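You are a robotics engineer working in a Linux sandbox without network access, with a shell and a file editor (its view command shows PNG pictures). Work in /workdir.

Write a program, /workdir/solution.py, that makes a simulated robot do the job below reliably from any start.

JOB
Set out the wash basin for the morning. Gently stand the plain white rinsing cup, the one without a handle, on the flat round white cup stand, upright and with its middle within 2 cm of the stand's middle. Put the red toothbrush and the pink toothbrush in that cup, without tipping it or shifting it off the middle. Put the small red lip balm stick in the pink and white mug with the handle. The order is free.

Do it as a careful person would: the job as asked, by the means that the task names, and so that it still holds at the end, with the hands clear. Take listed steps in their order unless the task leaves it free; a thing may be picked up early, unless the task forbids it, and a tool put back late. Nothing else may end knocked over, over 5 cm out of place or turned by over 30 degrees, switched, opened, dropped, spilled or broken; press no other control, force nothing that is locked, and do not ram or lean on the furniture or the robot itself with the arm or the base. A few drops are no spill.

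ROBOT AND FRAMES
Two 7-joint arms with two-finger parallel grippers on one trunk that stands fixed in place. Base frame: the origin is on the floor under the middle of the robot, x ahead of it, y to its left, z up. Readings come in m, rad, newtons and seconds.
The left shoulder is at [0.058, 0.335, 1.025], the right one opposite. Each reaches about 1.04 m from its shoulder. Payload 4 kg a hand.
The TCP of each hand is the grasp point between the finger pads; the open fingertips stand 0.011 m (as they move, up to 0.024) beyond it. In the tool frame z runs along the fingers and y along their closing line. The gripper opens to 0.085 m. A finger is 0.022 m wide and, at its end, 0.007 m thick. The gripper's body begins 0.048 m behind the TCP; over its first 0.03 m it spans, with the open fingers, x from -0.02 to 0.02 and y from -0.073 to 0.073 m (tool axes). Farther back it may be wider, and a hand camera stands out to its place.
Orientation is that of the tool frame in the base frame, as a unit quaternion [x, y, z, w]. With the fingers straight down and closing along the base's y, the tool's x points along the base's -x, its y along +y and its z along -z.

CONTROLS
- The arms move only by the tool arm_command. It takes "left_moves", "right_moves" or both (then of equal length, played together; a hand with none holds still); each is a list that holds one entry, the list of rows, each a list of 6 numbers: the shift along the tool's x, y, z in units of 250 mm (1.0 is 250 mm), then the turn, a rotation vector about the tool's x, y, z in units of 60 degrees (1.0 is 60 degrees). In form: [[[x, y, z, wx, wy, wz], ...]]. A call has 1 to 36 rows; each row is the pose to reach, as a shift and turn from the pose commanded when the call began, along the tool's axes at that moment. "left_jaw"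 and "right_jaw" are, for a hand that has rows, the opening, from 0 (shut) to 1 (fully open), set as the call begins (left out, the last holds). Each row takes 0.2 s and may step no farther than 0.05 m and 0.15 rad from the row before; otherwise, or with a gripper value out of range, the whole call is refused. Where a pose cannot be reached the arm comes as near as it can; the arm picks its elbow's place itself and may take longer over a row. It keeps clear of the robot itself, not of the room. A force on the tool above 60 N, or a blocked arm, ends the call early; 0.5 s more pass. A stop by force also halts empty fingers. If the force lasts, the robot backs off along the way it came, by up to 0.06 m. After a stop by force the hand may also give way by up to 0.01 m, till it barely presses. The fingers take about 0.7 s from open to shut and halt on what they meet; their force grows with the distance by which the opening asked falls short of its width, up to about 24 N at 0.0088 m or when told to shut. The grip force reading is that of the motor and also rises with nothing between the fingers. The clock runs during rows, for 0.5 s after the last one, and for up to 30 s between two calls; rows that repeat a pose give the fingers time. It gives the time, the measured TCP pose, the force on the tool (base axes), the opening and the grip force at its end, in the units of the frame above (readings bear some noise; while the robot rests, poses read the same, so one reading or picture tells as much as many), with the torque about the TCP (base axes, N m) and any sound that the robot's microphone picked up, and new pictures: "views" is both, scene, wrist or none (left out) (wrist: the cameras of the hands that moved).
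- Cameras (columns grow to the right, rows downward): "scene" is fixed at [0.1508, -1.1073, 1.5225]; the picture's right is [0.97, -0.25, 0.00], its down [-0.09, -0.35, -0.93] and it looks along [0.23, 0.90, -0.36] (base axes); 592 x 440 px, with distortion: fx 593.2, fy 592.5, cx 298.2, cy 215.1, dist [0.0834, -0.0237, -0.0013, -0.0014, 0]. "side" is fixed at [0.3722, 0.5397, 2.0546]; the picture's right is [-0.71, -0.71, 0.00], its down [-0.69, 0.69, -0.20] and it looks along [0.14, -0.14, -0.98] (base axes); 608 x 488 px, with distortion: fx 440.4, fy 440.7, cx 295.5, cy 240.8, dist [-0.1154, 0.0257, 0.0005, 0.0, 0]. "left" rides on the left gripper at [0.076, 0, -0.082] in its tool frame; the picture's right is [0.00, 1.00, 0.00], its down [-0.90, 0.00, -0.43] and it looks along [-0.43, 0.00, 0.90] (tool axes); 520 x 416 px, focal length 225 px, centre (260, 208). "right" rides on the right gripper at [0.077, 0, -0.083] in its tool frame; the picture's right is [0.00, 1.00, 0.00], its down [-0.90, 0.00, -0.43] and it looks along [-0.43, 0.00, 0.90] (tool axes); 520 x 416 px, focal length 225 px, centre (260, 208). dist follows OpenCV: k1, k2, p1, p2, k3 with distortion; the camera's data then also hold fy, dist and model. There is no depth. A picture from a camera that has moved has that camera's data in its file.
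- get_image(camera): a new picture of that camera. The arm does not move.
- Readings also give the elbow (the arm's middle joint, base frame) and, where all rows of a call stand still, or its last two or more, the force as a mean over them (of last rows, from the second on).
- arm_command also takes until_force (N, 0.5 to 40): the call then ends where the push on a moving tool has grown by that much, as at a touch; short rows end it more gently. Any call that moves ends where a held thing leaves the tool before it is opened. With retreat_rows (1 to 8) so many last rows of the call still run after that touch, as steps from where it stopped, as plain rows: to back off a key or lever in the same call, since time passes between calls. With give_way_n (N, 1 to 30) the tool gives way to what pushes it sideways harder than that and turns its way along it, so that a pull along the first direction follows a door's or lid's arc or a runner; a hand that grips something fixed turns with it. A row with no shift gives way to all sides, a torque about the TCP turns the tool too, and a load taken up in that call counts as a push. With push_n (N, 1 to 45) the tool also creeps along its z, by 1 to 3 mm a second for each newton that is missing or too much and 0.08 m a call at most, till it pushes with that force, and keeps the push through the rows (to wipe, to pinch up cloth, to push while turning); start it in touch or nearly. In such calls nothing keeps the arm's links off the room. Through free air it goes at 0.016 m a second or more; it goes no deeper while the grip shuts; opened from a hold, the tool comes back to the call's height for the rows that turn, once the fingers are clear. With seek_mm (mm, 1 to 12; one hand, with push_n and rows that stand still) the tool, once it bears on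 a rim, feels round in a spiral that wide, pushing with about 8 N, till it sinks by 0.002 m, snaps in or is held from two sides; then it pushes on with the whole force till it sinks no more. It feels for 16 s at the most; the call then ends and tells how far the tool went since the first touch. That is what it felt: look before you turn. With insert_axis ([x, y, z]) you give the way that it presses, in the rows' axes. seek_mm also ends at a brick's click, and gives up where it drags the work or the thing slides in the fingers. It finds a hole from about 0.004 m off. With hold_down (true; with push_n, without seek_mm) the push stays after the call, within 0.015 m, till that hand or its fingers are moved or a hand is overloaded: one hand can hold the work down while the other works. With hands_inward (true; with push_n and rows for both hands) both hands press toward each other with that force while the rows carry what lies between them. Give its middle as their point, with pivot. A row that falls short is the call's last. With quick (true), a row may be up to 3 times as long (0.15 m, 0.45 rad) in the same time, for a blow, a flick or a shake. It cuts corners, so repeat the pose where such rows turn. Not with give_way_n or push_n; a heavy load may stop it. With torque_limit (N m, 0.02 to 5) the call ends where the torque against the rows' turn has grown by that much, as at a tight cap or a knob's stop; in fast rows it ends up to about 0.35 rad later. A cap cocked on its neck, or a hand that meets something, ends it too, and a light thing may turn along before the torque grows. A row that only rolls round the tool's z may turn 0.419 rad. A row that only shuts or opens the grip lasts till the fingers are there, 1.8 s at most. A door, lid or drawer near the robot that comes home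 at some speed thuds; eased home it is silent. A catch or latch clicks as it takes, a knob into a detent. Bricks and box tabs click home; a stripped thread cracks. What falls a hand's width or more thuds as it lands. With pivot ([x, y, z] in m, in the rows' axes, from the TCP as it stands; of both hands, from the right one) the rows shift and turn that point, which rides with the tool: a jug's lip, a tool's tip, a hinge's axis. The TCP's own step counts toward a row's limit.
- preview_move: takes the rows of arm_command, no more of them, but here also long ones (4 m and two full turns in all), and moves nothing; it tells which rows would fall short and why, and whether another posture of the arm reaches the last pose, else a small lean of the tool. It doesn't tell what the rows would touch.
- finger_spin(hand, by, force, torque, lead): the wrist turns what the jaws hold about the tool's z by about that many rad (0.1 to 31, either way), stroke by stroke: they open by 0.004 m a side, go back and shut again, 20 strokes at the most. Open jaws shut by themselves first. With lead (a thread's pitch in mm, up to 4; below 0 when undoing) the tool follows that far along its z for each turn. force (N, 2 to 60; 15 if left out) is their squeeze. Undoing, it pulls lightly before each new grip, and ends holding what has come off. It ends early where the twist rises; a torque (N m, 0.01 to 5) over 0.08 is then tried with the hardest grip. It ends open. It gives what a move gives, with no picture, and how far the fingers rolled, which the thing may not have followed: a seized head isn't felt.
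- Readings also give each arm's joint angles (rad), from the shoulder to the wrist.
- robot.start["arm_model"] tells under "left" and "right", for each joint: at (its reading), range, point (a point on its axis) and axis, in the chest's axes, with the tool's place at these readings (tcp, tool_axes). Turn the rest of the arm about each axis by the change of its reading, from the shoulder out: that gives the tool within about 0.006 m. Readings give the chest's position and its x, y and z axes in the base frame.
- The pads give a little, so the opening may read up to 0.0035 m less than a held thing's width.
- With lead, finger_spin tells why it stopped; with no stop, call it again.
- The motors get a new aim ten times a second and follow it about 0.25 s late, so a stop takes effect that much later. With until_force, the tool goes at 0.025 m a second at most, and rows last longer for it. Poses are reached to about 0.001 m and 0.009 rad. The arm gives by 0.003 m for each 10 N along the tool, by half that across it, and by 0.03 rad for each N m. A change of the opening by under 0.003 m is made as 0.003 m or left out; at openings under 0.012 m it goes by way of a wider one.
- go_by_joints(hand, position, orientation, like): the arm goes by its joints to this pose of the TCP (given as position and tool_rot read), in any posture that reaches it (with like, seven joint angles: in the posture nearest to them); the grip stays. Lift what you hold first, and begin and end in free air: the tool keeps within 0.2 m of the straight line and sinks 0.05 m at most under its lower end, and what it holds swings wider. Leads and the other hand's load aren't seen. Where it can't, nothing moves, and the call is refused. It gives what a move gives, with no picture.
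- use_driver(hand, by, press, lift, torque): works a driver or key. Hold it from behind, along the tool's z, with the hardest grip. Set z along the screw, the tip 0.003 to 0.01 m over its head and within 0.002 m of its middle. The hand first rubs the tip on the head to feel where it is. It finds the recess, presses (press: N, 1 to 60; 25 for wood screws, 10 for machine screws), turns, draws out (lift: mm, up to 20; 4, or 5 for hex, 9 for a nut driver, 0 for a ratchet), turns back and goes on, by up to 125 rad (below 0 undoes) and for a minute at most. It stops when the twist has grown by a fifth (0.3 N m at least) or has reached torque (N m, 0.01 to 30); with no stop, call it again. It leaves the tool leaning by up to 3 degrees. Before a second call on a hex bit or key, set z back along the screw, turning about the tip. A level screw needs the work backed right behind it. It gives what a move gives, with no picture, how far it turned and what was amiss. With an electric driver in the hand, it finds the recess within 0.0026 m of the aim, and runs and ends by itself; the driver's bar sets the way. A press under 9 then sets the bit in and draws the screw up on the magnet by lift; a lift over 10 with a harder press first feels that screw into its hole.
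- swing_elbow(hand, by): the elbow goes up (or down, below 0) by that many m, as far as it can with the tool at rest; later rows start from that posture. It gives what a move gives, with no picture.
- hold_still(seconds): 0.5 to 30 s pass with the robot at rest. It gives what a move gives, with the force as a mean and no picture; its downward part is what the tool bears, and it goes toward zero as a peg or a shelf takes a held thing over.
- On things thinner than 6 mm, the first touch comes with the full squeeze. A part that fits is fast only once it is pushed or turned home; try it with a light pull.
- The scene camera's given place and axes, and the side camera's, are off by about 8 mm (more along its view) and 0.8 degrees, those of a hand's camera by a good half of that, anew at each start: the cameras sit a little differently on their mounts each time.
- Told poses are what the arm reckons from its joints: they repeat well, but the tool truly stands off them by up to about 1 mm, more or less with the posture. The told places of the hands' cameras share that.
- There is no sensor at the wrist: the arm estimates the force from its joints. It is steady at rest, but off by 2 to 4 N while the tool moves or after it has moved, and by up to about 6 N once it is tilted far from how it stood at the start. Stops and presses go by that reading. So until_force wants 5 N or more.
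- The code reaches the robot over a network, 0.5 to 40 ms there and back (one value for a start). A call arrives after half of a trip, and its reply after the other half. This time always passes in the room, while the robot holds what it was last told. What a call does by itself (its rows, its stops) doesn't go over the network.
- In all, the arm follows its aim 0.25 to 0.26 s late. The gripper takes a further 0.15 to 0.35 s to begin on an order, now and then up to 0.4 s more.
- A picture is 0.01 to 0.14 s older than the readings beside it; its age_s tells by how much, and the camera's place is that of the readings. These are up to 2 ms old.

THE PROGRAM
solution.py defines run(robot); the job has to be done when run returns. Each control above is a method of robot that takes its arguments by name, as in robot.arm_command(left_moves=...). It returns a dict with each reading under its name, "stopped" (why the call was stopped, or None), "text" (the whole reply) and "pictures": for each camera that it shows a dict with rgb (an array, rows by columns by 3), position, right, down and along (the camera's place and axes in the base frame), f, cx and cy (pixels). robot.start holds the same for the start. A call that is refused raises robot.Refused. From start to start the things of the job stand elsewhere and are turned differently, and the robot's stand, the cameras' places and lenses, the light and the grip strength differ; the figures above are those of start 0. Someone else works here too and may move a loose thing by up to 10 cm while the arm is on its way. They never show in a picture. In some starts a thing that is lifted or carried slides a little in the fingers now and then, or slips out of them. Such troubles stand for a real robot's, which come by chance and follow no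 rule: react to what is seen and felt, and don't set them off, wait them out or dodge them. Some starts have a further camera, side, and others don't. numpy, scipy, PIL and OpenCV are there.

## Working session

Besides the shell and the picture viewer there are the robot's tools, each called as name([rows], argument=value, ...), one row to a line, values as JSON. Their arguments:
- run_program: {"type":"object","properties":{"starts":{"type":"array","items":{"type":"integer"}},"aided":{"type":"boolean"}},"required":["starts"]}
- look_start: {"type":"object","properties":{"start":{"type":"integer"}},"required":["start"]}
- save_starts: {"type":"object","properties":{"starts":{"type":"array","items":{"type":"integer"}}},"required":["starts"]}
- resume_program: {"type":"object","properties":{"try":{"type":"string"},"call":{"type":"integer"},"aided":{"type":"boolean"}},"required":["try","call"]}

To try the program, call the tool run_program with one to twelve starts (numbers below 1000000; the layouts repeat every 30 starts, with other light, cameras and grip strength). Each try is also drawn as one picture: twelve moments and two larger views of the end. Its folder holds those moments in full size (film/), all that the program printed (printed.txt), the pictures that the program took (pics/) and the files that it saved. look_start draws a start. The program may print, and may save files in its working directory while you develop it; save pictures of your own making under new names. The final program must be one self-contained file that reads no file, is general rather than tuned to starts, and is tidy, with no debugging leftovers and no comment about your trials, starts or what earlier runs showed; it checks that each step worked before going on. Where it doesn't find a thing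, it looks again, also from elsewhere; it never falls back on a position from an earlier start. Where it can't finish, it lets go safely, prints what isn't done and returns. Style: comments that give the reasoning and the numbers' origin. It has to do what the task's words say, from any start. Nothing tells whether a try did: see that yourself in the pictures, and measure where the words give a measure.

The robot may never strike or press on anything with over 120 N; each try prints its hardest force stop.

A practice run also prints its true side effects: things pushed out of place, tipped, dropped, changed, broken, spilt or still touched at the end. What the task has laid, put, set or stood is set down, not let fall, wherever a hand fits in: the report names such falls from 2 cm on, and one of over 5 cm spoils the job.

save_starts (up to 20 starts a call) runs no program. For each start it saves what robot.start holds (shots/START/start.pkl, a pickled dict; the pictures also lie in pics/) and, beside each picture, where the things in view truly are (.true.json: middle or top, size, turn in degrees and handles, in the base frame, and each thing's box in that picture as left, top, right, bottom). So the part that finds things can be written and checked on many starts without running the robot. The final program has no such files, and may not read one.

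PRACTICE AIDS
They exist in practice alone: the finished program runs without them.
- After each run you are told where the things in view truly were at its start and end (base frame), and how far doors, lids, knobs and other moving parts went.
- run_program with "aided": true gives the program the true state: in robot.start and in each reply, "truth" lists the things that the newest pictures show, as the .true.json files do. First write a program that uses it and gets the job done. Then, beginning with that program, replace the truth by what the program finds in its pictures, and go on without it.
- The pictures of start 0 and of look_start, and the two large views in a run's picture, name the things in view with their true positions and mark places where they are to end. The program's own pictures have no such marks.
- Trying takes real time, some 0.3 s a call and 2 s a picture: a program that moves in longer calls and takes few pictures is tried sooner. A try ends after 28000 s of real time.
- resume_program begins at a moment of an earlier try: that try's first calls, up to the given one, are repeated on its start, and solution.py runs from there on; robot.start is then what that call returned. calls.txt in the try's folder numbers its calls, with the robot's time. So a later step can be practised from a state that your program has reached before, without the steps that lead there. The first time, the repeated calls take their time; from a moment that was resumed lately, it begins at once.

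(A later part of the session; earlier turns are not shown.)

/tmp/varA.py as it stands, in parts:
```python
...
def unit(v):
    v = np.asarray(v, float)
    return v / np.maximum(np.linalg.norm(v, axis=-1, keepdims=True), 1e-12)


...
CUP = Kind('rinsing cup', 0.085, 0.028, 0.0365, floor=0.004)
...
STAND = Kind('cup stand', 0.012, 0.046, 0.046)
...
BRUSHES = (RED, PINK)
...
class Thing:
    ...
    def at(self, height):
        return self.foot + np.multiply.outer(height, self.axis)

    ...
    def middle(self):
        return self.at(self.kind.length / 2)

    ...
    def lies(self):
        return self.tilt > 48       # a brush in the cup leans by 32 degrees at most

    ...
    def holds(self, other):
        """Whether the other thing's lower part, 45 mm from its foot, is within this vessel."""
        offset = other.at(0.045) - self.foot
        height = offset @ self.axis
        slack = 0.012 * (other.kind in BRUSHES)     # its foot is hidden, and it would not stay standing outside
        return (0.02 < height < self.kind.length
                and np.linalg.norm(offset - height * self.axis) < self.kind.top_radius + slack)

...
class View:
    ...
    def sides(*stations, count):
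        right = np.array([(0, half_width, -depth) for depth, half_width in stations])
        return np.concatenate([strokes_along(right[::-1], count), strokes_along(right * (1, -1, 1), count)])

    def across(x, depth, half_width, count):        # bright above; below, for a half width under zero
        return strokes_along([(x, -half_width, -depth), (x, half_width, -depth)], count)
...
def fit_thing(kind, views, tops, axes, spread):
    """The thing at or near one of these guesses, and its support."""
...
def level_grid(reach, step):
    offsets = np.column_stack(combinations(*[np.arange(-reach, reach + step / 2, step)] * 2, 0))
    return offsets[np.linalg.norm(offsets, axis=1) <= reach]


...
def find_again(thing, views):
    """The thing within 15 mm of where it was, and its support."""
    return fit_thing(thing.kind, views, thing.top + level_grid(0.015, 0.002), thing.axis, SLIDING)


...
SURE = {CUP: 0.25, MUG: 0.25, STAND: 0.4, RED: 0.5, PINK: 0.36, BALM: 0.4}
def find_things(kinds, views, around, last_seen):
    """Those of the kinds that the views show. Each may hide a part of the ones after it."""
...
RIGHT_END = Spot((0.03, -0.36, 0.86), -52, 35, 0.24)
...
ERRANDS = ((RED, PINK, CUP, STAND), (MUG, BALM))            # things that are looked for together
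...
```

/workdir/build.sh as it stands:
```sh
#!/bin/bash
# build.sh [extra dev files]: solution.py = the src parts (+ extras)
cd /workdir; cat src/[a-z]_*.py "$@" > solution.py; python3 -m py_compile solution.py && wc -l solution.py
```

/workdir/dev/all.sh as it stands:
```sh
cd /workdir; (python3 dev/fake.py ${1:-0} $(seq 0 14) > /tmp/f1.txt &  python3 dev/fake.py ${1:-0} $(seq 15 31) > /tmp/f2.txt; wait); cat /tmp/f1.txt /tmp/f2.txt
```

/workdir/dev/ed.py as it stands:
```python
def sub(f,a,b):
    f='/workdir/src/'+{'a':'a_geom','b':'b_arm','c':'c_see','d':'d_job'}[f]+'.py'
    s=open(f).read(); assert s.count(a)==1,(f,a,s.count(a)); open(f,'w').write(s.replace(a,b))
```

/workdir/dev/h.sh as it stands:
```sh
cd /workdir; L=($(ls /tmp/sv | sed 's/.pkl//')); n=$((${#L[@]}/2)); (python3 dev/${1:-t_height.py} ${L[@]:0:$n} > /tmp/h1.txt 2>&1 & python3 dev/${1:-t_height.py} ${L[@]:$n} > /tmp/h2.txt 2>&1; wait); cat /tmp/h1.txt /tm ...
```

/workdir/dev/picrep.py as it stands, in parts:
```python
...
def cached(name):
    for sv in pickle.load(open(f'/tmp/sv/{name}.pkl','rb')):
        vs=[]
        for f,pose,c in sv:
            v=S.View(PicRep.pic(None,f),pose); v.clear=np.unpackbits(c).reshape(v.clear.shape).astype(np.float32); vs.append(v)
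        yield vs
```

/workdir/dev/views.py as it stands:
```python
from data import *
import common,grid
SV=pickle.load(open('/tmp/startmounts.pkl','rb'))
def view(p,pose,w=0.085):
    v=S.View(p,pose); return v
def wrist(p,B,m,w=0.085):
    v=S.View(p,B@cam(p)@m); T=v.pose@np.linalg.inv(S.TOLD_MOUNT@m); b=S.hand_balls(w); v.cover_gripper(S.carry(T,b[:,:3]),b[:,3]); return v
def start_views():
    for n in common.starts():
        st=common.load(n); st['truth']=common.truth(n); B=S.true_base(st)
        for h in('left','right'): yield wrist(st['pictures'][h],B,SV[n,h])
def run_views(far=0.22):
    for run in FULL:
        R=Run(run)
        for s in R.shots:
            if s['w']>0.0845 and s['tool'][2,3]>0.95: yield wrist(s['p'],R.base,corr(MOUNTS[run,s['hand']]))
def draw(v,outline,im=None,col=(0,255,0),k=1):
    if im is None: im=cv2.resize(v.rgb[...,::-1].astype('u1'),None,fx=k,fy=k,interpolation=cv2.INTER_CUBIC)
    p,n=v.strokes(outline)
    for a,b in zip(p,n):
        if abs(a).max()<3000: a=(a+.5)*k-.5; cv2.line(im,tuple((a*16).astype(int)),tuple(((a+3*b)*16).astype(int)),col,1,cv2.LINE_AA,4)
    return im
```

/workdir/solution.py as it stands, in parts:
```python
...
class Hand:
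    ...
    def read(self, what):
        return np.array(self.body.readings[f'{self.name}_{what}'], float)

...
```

View /tmp/tv.png

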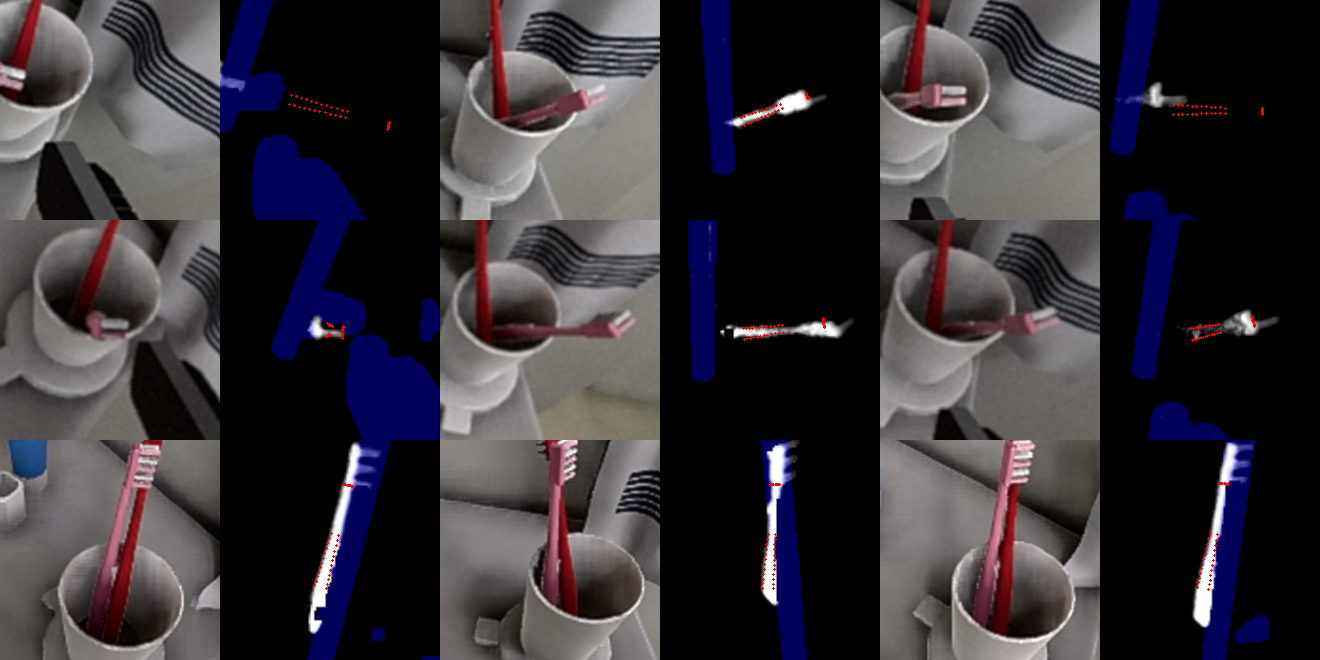

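```bash
cd /workdir && python3 - <<'EOF'
import sys; sys.path.insert(0,'dev')
from ed import sub
sub('c','''        # Bristles and thumb rest are white, and the handle is mostly hidden unless the brush lies.
        top = [across(-0.002, 0.001, -0.003, 5), sides((0.035, 0.0022), (0.09, 0.004), count=12)]
''','''        # Bristles and thumb rest are white; the neck between them runs from a fifth to half of the
        # length. The handle is mostly hidden unless the brush lies.
        top = [across(-0.002, 0.001, -0.003, 9), sides((0.2 * length, 0.0022), (0.5 * length, 0.004), count=12)]
''')
sub('c','''SLIDING = (0.012''','''LEANING = (0.006, 0.006, 0.003, 0.08, 0.08, 0.08)   # a brush rests on the cup's floor, within its rim
SLIDING = (0.012''')
sub('c','''def settled(thing, views, stand):''','''def find_in_cup(kind, cup, views):
    """A brush in any of the poses that it can have in this cup, and its support."""
    feet = cup.at(CUP.floor) + level_grid(CUP.foot_radius - kind.foot_radius, 0.007)
    axes = unit(cup.top + level_grid(CUP.top_radius - 0.004, 0.004)[:, None] - feet)
    return fit_thing(kind, views, (feet + kind.length * axes).reshape(-1, 3), axes.reshape(-1, 3), LEANING)


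def settled(thing, views, stand):''')
sub('c','''        thing, support = search(kind, views, around)
        if kind is STAND and kind in last_seen:
            # The search goes by the sum of the edges. Half hidden under the cup, the stand may have
            # fewer of them than a chance fit in the open, but their mean support is better.
            thing, support = max((thing, support), find_again(last_seen[kind], views), key=lambda fit: fit[1])
        if support > SURE[kind]:
''','''        # The wide search may miss what shows few edges: the stand half hidden under the cup, or
        # a brush that leans out of the cup towards the camera. So those places are tried as well.
        fits = [search(kind, views, around)]
        if kind is STAND and STAND in last_seen:
            fits.append(find_again(last_seen[STAND], views))
        if kind in BRUSHES and CUP in last_seen:
            fits.append(find_in_cup(kind, last_seen[CUP], views))
        thing, support = max(fits, key=lambda fit: fit[1])
        if support > SURE[kind]:
''')
sub('a','''        """Whether the other thing's lower part, 45 mm from its foot, is within this vessel."""
        offset = other.at(0.045) - self.foot
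        height = offset @ self.axis
        slack = 0.012 * (other.kind in BRUSHES)     # its foot is hidden, and it would not stay standing outside
        return (0.02 < height < self.kind.length
                and np.linalg.norm(offset - height * self.axis) < self.kind.top_radius + slack)
''','''        """Whether the other thing passes through this vessel at about half its height."""
        offsets = other.at(np.arange(0, other.kind.length, 0.005)) - self.middle
        heights = offsets @ self.axis
        radii = np.linalg.norm(offsets - np.outer(heights, self.axis), axis=1)
        slack = 0.012 * (other.kind in BRUSHES)     # its foot is hidden, and it would not stay standing outside
        return np.any((np.abs(heights) < 0.01) & (radii < self.kind.top_radius + slack))
''')
EOF
./build.sh; cat > dev/t_cup.py <<'EOF'
"per survey: brush top height, support of the wide search : in the cup, and the least radius in the cup ('-' if not held)"
import sys; sys.path.insert(0,'/workdir/dev')
from picrep import *
sup={}; inc={}; _s=S.search; _c=S.find_in_cup
def search(k,v,a):
    r=_s(k,v,a); sup[k]=r[1]; inc[k]=0; return r
def fic(k,c,v):
    r=_c(k,c,v); inc[k]=r[1]; return r
S.search=search; S.find_in_cup=fic
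for name in sys.argv[1:]:
    o={S.RED:[],S.PINK:[]}; last={}; worst=0; out=0
    for v in cached(name):
        F=S.find_things(S.ERRANDS[0],v,np.array(S.RIGHT_END.middle),last); last.update(F); c=F[S.CUP]
        for k in o:
            if k not in F: o[k].append('NONE'); continue
            t=F[k]
            if c.holds(t):
                p=t.at((c.middle[2]-t.foot[2])/t.axis[2]); worst=max(worst,np.linalg.norm(p-c.middle))
                o[k].append('%.0f~%d:%d'%(1000*t.top[2]-900,10*sup[k],10*inc[k]))
            else: o[k].append('%.0f'%(1000*t.top[2]-900)); out=max(out,inc[k])
    print(name[-3:],*o[S.RED],'|',*o[S.PINK],'| r %.0f false %.2f'%(1000*worst,out),flush=True)
EOF
time bash dev/h.sh t_cup.py
```

```text
1464 solution.py
150 74 74 60~8:8 61~7:7 61~7:7 | 55 55 55 62~7:7 57~6:7 | r 22 false 0.19
151 74 74 63~8:8 63~7:7 65~7:7 | 55 55 54 63~7:7 63~7:7 | r 22 false 0.03
152 73 73 58~8:8 58~8:8 58~8:8 | 53 54 54 58~6:6 57~6:6 | r 22 false 0.00
153 75 75 63~8:8 59~7:7 60~7:7 | 57 58 57 63~8:7 62~8:8 | r 21 false 0.00
154 74 74 74 61~8:8 61~8:8 61~8:8 | 55 56 55 55 59~6:7 63~7:7 | r 36 false 0.19
155 72 72 71 60~8:8 59~7:7 58~7:7 | 52 52 52 53 62~7:7 62~7:7 | r 15 false 0.01
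156 73 71 62~8:8 62~8:8 63~8:8 | 54 55 56 43~7:6 47~7:7 | r 29 false 0.04
157 74 74 60~8:8 58~8:8 58~8:9 | 55 55 56 60~6:7 57~6:7 | r 22 false 0.02
158 73 72 58~8:8 58~8:8 58~8:8 | 55 54 54 62~7:7 61~7:7 | r 21 false 0.00
159 74 74 74 61~8:8 60~8:8 60~8:8 | 54 54 55 56 58~7:7 58~7:7 | r 18 false 0.00
160 73 72 57~8:8 57~8:8 59~8:8 | 54 54 53 61~7:7 58~7:7 | r 20 false 0.00
161 69 69 56~8:8 57~7:7 57~7:7 | 51 50 50 58~7:7 58~7:7 | r 23 false 0.00
162 72 73 60~8:8 60~7:7 59~7:7 | 54 54 54 62~7:7 65~7:7 | r 19 false 0.00
163 73 73 72 58~8:8 59~8:8 59~8:8 | 56 54 56 55 61~7:7 58~7:7 | r 18 false 0.02
164 74 74 60~8:8 60~8:8 60~8:8 | 56 56 56 63~6:6 63~6:6 | r 15 false 0.03
165 73 74 64~8:8 61~8:8 62~8:8 | 55 56 55 50~4:4 49~5:5 | r 17 false 0.02
166 74 74 59~8:8 58~7:7 58~7:7 | 55 55 55 60~8:7 61~8:7 | r 22 false 0.00
167 76 75 62~8:8 61~7:7 62~7:7 | 56 55 55 62~7:7 64~7:7 | r 21 false 0.03
168 72 73 65~8:8 65~8:8 64~8:8 | 55 54 56 61~6:7 63~6:6 | r 30 false 0.00
169 76 76 61~8:8 61~7:7 60~7:7 | 57 58 58 62~7:7 63~7:7 | r 21 false 0.00
170 71 72 72 58~8:8 59~7:7 58~7:7 | 53 53 54 52 60~7:7 60~7:7 | r 20 false 0.00
171 74 74 61~9:9 62~8:8 62~8:8 | 55 55 54 60~7:7 61~7:7 | r 20 false 0.03
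172 73 73 62~8:8 62~8:8 61~8:8 | 53 53 53 54~7:8 54~7:8 | r 17 false 0.03
173 72 72 59~8:8 60~8:9 57~8:8 | 54 53 52 60~7:7 59~7:7 | r 20 false 0.01
174 70 71 58~8:8 57~8:8 58~8:8 | 51 52 51 58~7:7 59~7:7 | r 21 false 0.00
175 73 73 59~8:9 58~8:8 58~8:8 58~8:8 | 55 54 54 55 55~7:7 54~7:7 | r 17 false 0.00
176 73 74 58~8:8 58~8:8 58~8:8 | 54 55 55 50~7:6 57~6:7 | r 21 false 0.00
177 73 71 60~8:8 60~7:7 59~7:7 | 54 54 53 62~7:7 62~7:7 | r 21 false 0.02
178 76 75 64~8:8 64~8:8 64~8:8 | 57 56 57 46~6:6 61~6:6 | r 22 false 0.05
179 75 76 61~8:8 61~8:8 61~8:8 | 57 56 57 57~7:7 49~7:7 | r 28 false 0.00
190 73 72 60~8:8 59~7:7 58~7:7 | 55 53 53 49~7:8 50~7:8 | r 13 false 0.01
191 70 70 55~8:8 55~8:8 56~8:8 | 52 52 52 45~6:6 45~6:7 | r 12 false 0.00
193 72 72 59~8:8 59~8:8 59~8:8 | 53 53 53 60~7:7 61~7:6 | r 21 false 0.00
200 71 71 59~8:8 59~7:7 59~7:7 | 52 53 54 61~7:7 61~7:7 | r 21 false 0.00
real	5m30.302s
user	10m44.640s
sys	0m2.863s
```

```bash
cd /workdir && cat dev/t_lie.py; head -20 dev/replay.py | cut -c1-200
```

```text
import sys,glob; sys.path.insert(0,'/workdir/dev')
from replay import *
ims=[];labs=[]
for path in sorted(p for g in sys.argv[1:] for p in glob.glob('/workdir/runs/'+g)):
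    name=path.split('/')[-1]; R=Replay(name); seen=set()
    for i in sorted(set(int(x) for x in re.findall(r'found #(\d+) ',R.text))):
        T=R.true(i); V=None
        for k in (*S.BRUSHES,S.BALM):
            if k in T and 60<T[k][1]['tilt']<120 and re.search(r'#%d (%s)'%(i,'mug|lip' if k is S.BALM else 'cup|red|pink|rins'),R.text):
                V=V or R.survey(i); t,s=S.search(k,V,np.array(S.LEFT_END.middle if k is S.BALM else S.RIGHT_END.middle if R.go(i).pose[1,3]<-0.09 else S.BOWL.middle))
                if t is None: print(name[-3:],i,k.name[:4],'none'); continue
                print(name[-3:],i,k.name[:4],'s%.2f'%s,((t.middle-T[k][0])*1000).round(),'head %.0f tilt %.0f'%(S.heading_of(t.axis),t.tilt),T[k][1]['tilt'],flush=True)
                key=(k,tuple((T[k][0]*100).round()))
                if key not in seen:
                    seen.add(key); v=V[-1]; im=v.rgb[...,::-1].astype('u1').copy()
                    a,b=v.project(np.array([t.top,t.foot])); cv2.circle(im,a.round().astype(int).tolist(),5,(0,255,0),1); cv2.circle(im,b.round().astype(int).tolist(),3,(255,0,0),1)
                    c=((a+b)/2).tolist(); ims.append(cv2.getRectSubPix(im,(180,180),c)); labs.append(name[-3:]+'#%d'%i)
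grid.grid(ims,7,'/workdir/v/a.png',labs,1.2)
"Eyes on a logged run: R=Replay('009_start60'); R.view(call)"
import sys,re; sys.path.insert(0,'/workdir/dev')
from views import *
class Replay:
    def __init__(s,name):
        s.path=logs.runs('*'+name)[-1]; s.L=logs.load(s.path); s.start=s.L[0][2]; s.text=open(s.path+'/debug.txt').read()
        s.body=S.Body(s); s.hands={n:S.Hand(s.body,n) for n in('left','right')}; s.eyes=S.Eyes(s.body,list(s.hands.values()))
        s.eyes.set_basin(np.linalg.inv(S.true_base(s.start)) if 'truth' in s.start else S.locate_basin(s.eyes.first_views)[0],[])
        s.shots=[i for i,(n,a,r) in enumerate(s.L) if n=='get_image']
    def go(s,i):
        s.i=i; s.body.readings=[r for n,a,r in s.L[:i] if 'left_position' in r][-1]; return s.hands[s.L[i][1]['camera']]
    def get_image(s,camera): return s.L[s.i][2]
    def view(s,i): return s.eyes.look(s.go(i))
    def survey(s,i): return [s.view(j) for j in s.shots if j<=i][-3:] if 0 else [s.view(j) for j in [j for j in s.shots if j<=i][-3:]]
    def true(s,i): return things(s.L[i][2].get('truth'),s.body.base)
    def calls(s,pat): return [int(x) for x in re.findall(r'#(\d+) '+pat,s.text)]
```

```bash
cd /workdir && timeout 560 bash dev/all.sh > /tmp/all.txt 2>&1; wc -l /tmp/all.txt; echo "--- with complaints:"; grep -v "\[\]$" /tmp/all.txt | head; awk 'length>120 {print FNR": "length}' solution.py
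```

```text
32 /tmp/all.txt
--- with complaints:
```

```bash
cd /workdir && grep -n "src\|sol_dev\|solution" dev/views.py | cut -c1-160; python3 dev/t_lie.py '012*' '011*' > /tmp/lie_new.txt 2>&1; cp src/c_see.py /tmp/c_new.py; cp old/src_7/c_see.py src/c_see.py; python3 dev/t_lie.py '012*' '011*' > /tmp/lie_old.txt 2>&1; cp /tmp/c_new.py src/c_see.py; ./build.sh; paste <(awk '{printf "%-62s\n",$0}' /tmp/lie_old.txt) /tmp/lie_new.txt | head -30
```

```text
1464 solution.py
120 179 lip  s0.83 [-4.  3. -3.] head -12 tilt 89 90          	120 179 lip  s0.83 [-4.  3. -3.] head -12 tilt 89 90
121 74 red  s0.64 [ -2. -11.  -5.] head -98 tilt 90 90        	121 74 red  s0.60 [ -1. -11.  -5.] head -98 tilt 89 90
121 80 red  s0.75 [-0.  0. -5.] head -98 tilt 90 90           	121 80 red  s0.61 [-1. -8. -5.] head -98 tilt 90 90
121 86 red  s0.75 [-0. -0. -4.] head -98 tilt 90 90           	121 86 red  s0.71 [-0. -0. -4.] head -98 tilt 90 90
121 107 red  s0.75 [-1. -1. -5.] head -107 tilt 90 90         	121 107 red  s0.64 [-2. -6. -4.] head -107 tilt 90 90
121 128 red  s0.76 [-1.  0. -3.] head -119 tilt 90 90         	121 128 red  s0.72 [-1.  0. -3.] head -119 tilt 90 90
121 146 red  s0.81 [ 2. -2. -1.] head -118 tilt 90 90         	121 146 red  s0.79 [ 2. -2. -1.] head -118 tilt 90 90
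121 170 red  s0.81 [ 2. -2. -1.] head -118 tilt 90 90         	121 170 red  s0.80 [ 2. -2. -1.] head -118 tilt 90 90
121 238 red  s0.81 [ 2. -2. -1.] head -118 tilt 90 90         	121 238 red  s0.80 [ 2. -1. -1.] head -118 tilt 90 90
122 223 lip  s0.79 [ 0.  1. -1.] head -157 tilt 90 90         	122 223 lip  s0.79 [ 0.  1. -1.] head -157 tilt 90 90
123 132 red  s0.75 [ 2.  3. -1.] head -25 tilt 90 90          	123 132 red  s0.70 [ 2.  3. -1.] head -25 tilt 90 90
123 138 red  s0.79 [ 3.  2. -1.] head -25 tilt 89 90          	123 138 red  s0.75 [ 3.  2. -1.] head -25 tilt 89 90
123 144 red  s0.75 [ 2.  2. -1.] head -25 tilt 90 90          	123 144 red  s0.70 [ 3.  2. -1.] head -25 tilt 90 90
123 150 red  s0.77 [ 2.  2. -2.] head -25 tilt 90 90          	123 150 red  s0.72 [ 3.  2. -2.] head -25 tilt 90 90
123 156 red  s0.74 [ 2.  2. -2.] head -25 tilt 90 90          	123 156 red  s0.69 [ 2.  2. -2.] head -25 tilt 90 90
123 162 red  s0.74 [ 3.  2. -2.] head -25 tilt 90 90          	123 162 red  s0.69 [ 3.  2. -2.] head -25 tilt 90 90
123 168 red  s0.74 [ 2.  2. -2.] head -25 tilt 90 90          	123 168 red  s0.68 [ 2.  2. -2.] head -25 tilt 90 90
123 192 red  s0.64 [ 2.  2. -1.] head -27 tilt 90 90          	123 192 red  s0.47 [-26.  16.  -2.] head -26 tilt 90 90
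123 192 pink s0.31 [ 3.  5. -2.] head 151 tilt 89 91          	123 192 pink s0.29 [ 3.  4. -2.] head 151 tilt 89 91
123 198 red  s0.54 [-18.  12.  -1.] head -26 tilt 89 90       	123 198 red  s0.68 [ 5. -0. -3.] head -26 tilt 90 90
123 198 pink s0.38 [ 56. -26.  -3.] head 153 tilt 90 91       	123 198 pink s0.36 [ 67. -31.  -4.] head 153 tilt 90 91
123 207 red  s0.10 [-105.  761.    0.] head -100 tilt 90 90   	123 207 red  s0.19 [-57. 884.   1.] head -118 tilt 90 90
123 207 pink s0.44 [-12. 739.  16.] head -104 tilt 32 91      	123 207 pink s0.37 [-10. 744.  15.] head -106 tilt 35 91
123 317 red  s0.62 [ 3.  2. -0.] head -27 tilt 90 90          	123 317 red  s0.45 [ 2.  2. -0.] head 151 tilt 89 90
123 317 pink s0.51 [ 62. -46. -31.] head 89 tilt 34 91        	123 317 pink s0.47 [ 76. -78. -69.] head 100 tilt 39 91
130 99 pink s0.62 [ 2. -2.  1.] head -63 tilt 91 92           	130 99 pink s0.64 [ 2. -2.  1.] head -63 tilt 91 92
130 105 pink s0.64 [ 2. -3.  0.] head -64 tilt 90 92          	130 105 pink s0.67 [ 2. -3. -0.] head -64 tilt 90 92
130 111 pink s0.65 [ 2. -3.  0.] head -63 tilt 91 92          	130 111 pink s0.68 [ 2. -3.  0.] head -63 tilt 91 92
130 117 pink s0.65 [ 2. -3. -0.] head -64 tilt 90 92          	130 117 pink s0.67 [ 2. -3. -0.] head -64 tilt 90 92
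130 123 pink s0.64 [ 2. -2.  0.] head -64 tilt 91 92          	130 123 pink s0.67 [ 2. -2.  0.] head -64 tilt 91 92
```

```bash
cd /workdir && python3 - <<'EOF'
import sys; sys.path.insert(0,'dev')
from ed import sub
sub('c','''        # length. The handle is mostly hidden unless the brush lies.
        top = [across(-0.002, 0.001, -0.003, 9), sides((0.2 * length, 0.0022), (0.5 * length, 0.004), count=12)]
''','''        # length. The handle is mostly hidden unless the brush lies, so the top edge then counts more.
        top = [across(-0.002, 0.001, -0.003, 5 if lying else 9),
               sides((0.2 * length, 0.0022), (0.5 * length, 0.004), count=12)]
''')
sub('c','''        # Bristles and thumb rest are white; the neck between them runs from a fifth to half of the
        # length. The handle is mostly hidden unless the brush lies, so the top edge then counts more.
''','''        # Bristles and thumb rest are white; the neck between them runs from a fifth to half of the
        # length. The handle of a standing brush is mostly hidden, so its top edge must tell the height.
''')
EOF
./build.sh; python3 dev/t_lie.py '012*' '011*' > /tmp/lie_new.txt 2>&1; python3 - <<'EOF'
import re,numpy as np
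for f in('old','new'):
    e=[np.linalg.norm([float(x) for x in re.search(r'\[(.*)\]',l).group(1).split()]) for l in open(f'/tmp/lie_{f}.txt') if '[' in l]
    print(f,len(e),'within 7 mm:',sum(x<7 for x in e))
EOF
diff old/solution_run016.py solution.py | grep -c '^[<>]'; md5sum solution.py
```

```text
1465 solution.py
old 54 within 7 mm: 46
new 54 within 7 mm: 43
37
9a46f647ef807dea149acf994d39f9df  solution.py
```

```bash
cd /workdir && python3 - <<'EOF'
import re,numpy as np
e=lambda l:np.linalg.norm([float(x) for x in re.search(r'\[(.*)\]',l).group(1).split()])
for a,b in zip(open('/tmp/lie_old.txt'),open('/tmp/lie_new.txt')):
    if '[' in a and (e(a)<7)!=(e(b)<7): print(a.strip(),'  ->  ',b.strip()[8:])
EOF
```

```text
121 80 red  s0.75 [-0.  0. -5.] head -98 tilt 90 90   ->   ed  s0.66 [-1. -8. -5.] head -98 tilt 90 90
121 107 red  s0.75 [-1. -1. -5.] head -107 tilt 90 90   ->   red  s0.69 [-2. -6. -4.] head -107 tilt 90 90
123 192 red  s0.64 [ 2.  2. -1.] head -27 tilt 90 90   ->   red  s0.49 [-26.  16.  -1.] head -26 tilt 90 90
```

```bash
cd /workdir && python3 - <<'EOF'
import sys; sys.path.insert(0,'dev')
from ed import sub
sub('c','(0.5 * length, 0.004)','(0.515 * length, 0.004)')
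sub('c','''the neck between them runs from a fifth to half of the
        # length. The handle of a standing brush is mostly hidden, so its top edge must tell the height.
''','''the neck between them runs from a fifth to just over half of
        # the length. The handle of a standing brush is mostly hidden, so its top edge must tell the height.
''')
EOF
./build.sh; python3 dev/t_lie.py '012*' '011*' > /tmp/lie_new.txt 2>&1; python3 - <<'EOF'
import re,numpy as np
for f in('old','new'):
    e=[np.linalg.norm([float(x) for x in re.search(r'\[(.*)\]',l).group(1).split()]) for l in open(f'/tmp/lie_{f}.txt') if '[' in l]
    print(f,len(e),'within 7 mm:',sum(x<7 for x in e))
EOF
bash dev/h.sh t_cup.py > /tmp/C.txt; python3 - <<'EOF'
import re
L=open('/tmp/C.txt').read().splitlines(); print(len(L),'runs; missed:',sum('NONE' in l for l in L))
for c,name in((0,'red'),(1,'pink')):
    rows=[l[4:].split('|')[c].split() for l in L]
    h=[[int(x) for x in r if '~' not in x] for r in rows]; inc=[[int(x.split('~')[0]) for x in r if '~' in x] for r in rows]
    print(name,'holder',min(map(min,h)),max(map(max,h)),'spread in a run',max(max(r)-min(r) for r in h),'| cup',min(map(min,inc)),max(map(max,inc)),'counts',set(map(len,inc)))
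print('radius',max(int(re.search(r'r (\d+) f',l).group(1)) for l in L),'false',max(float(l.split()[-1]) for l in L))
EOF
md5sum solution.py
```

```text
1465 solution.py
old 54 within 7 mm: 46
new 54 within 7 mm: 44
34 runs; missed: 0
red holder 69 77 spread in a run 2 | cup 55 65 counts {3, 4}
pink holder 51 58 spread in a run 2 | cup 43 64 counts {2}
radius 30 false 0.18
fd57a77cdf27248bc07446d959ad6209  solution.py
```

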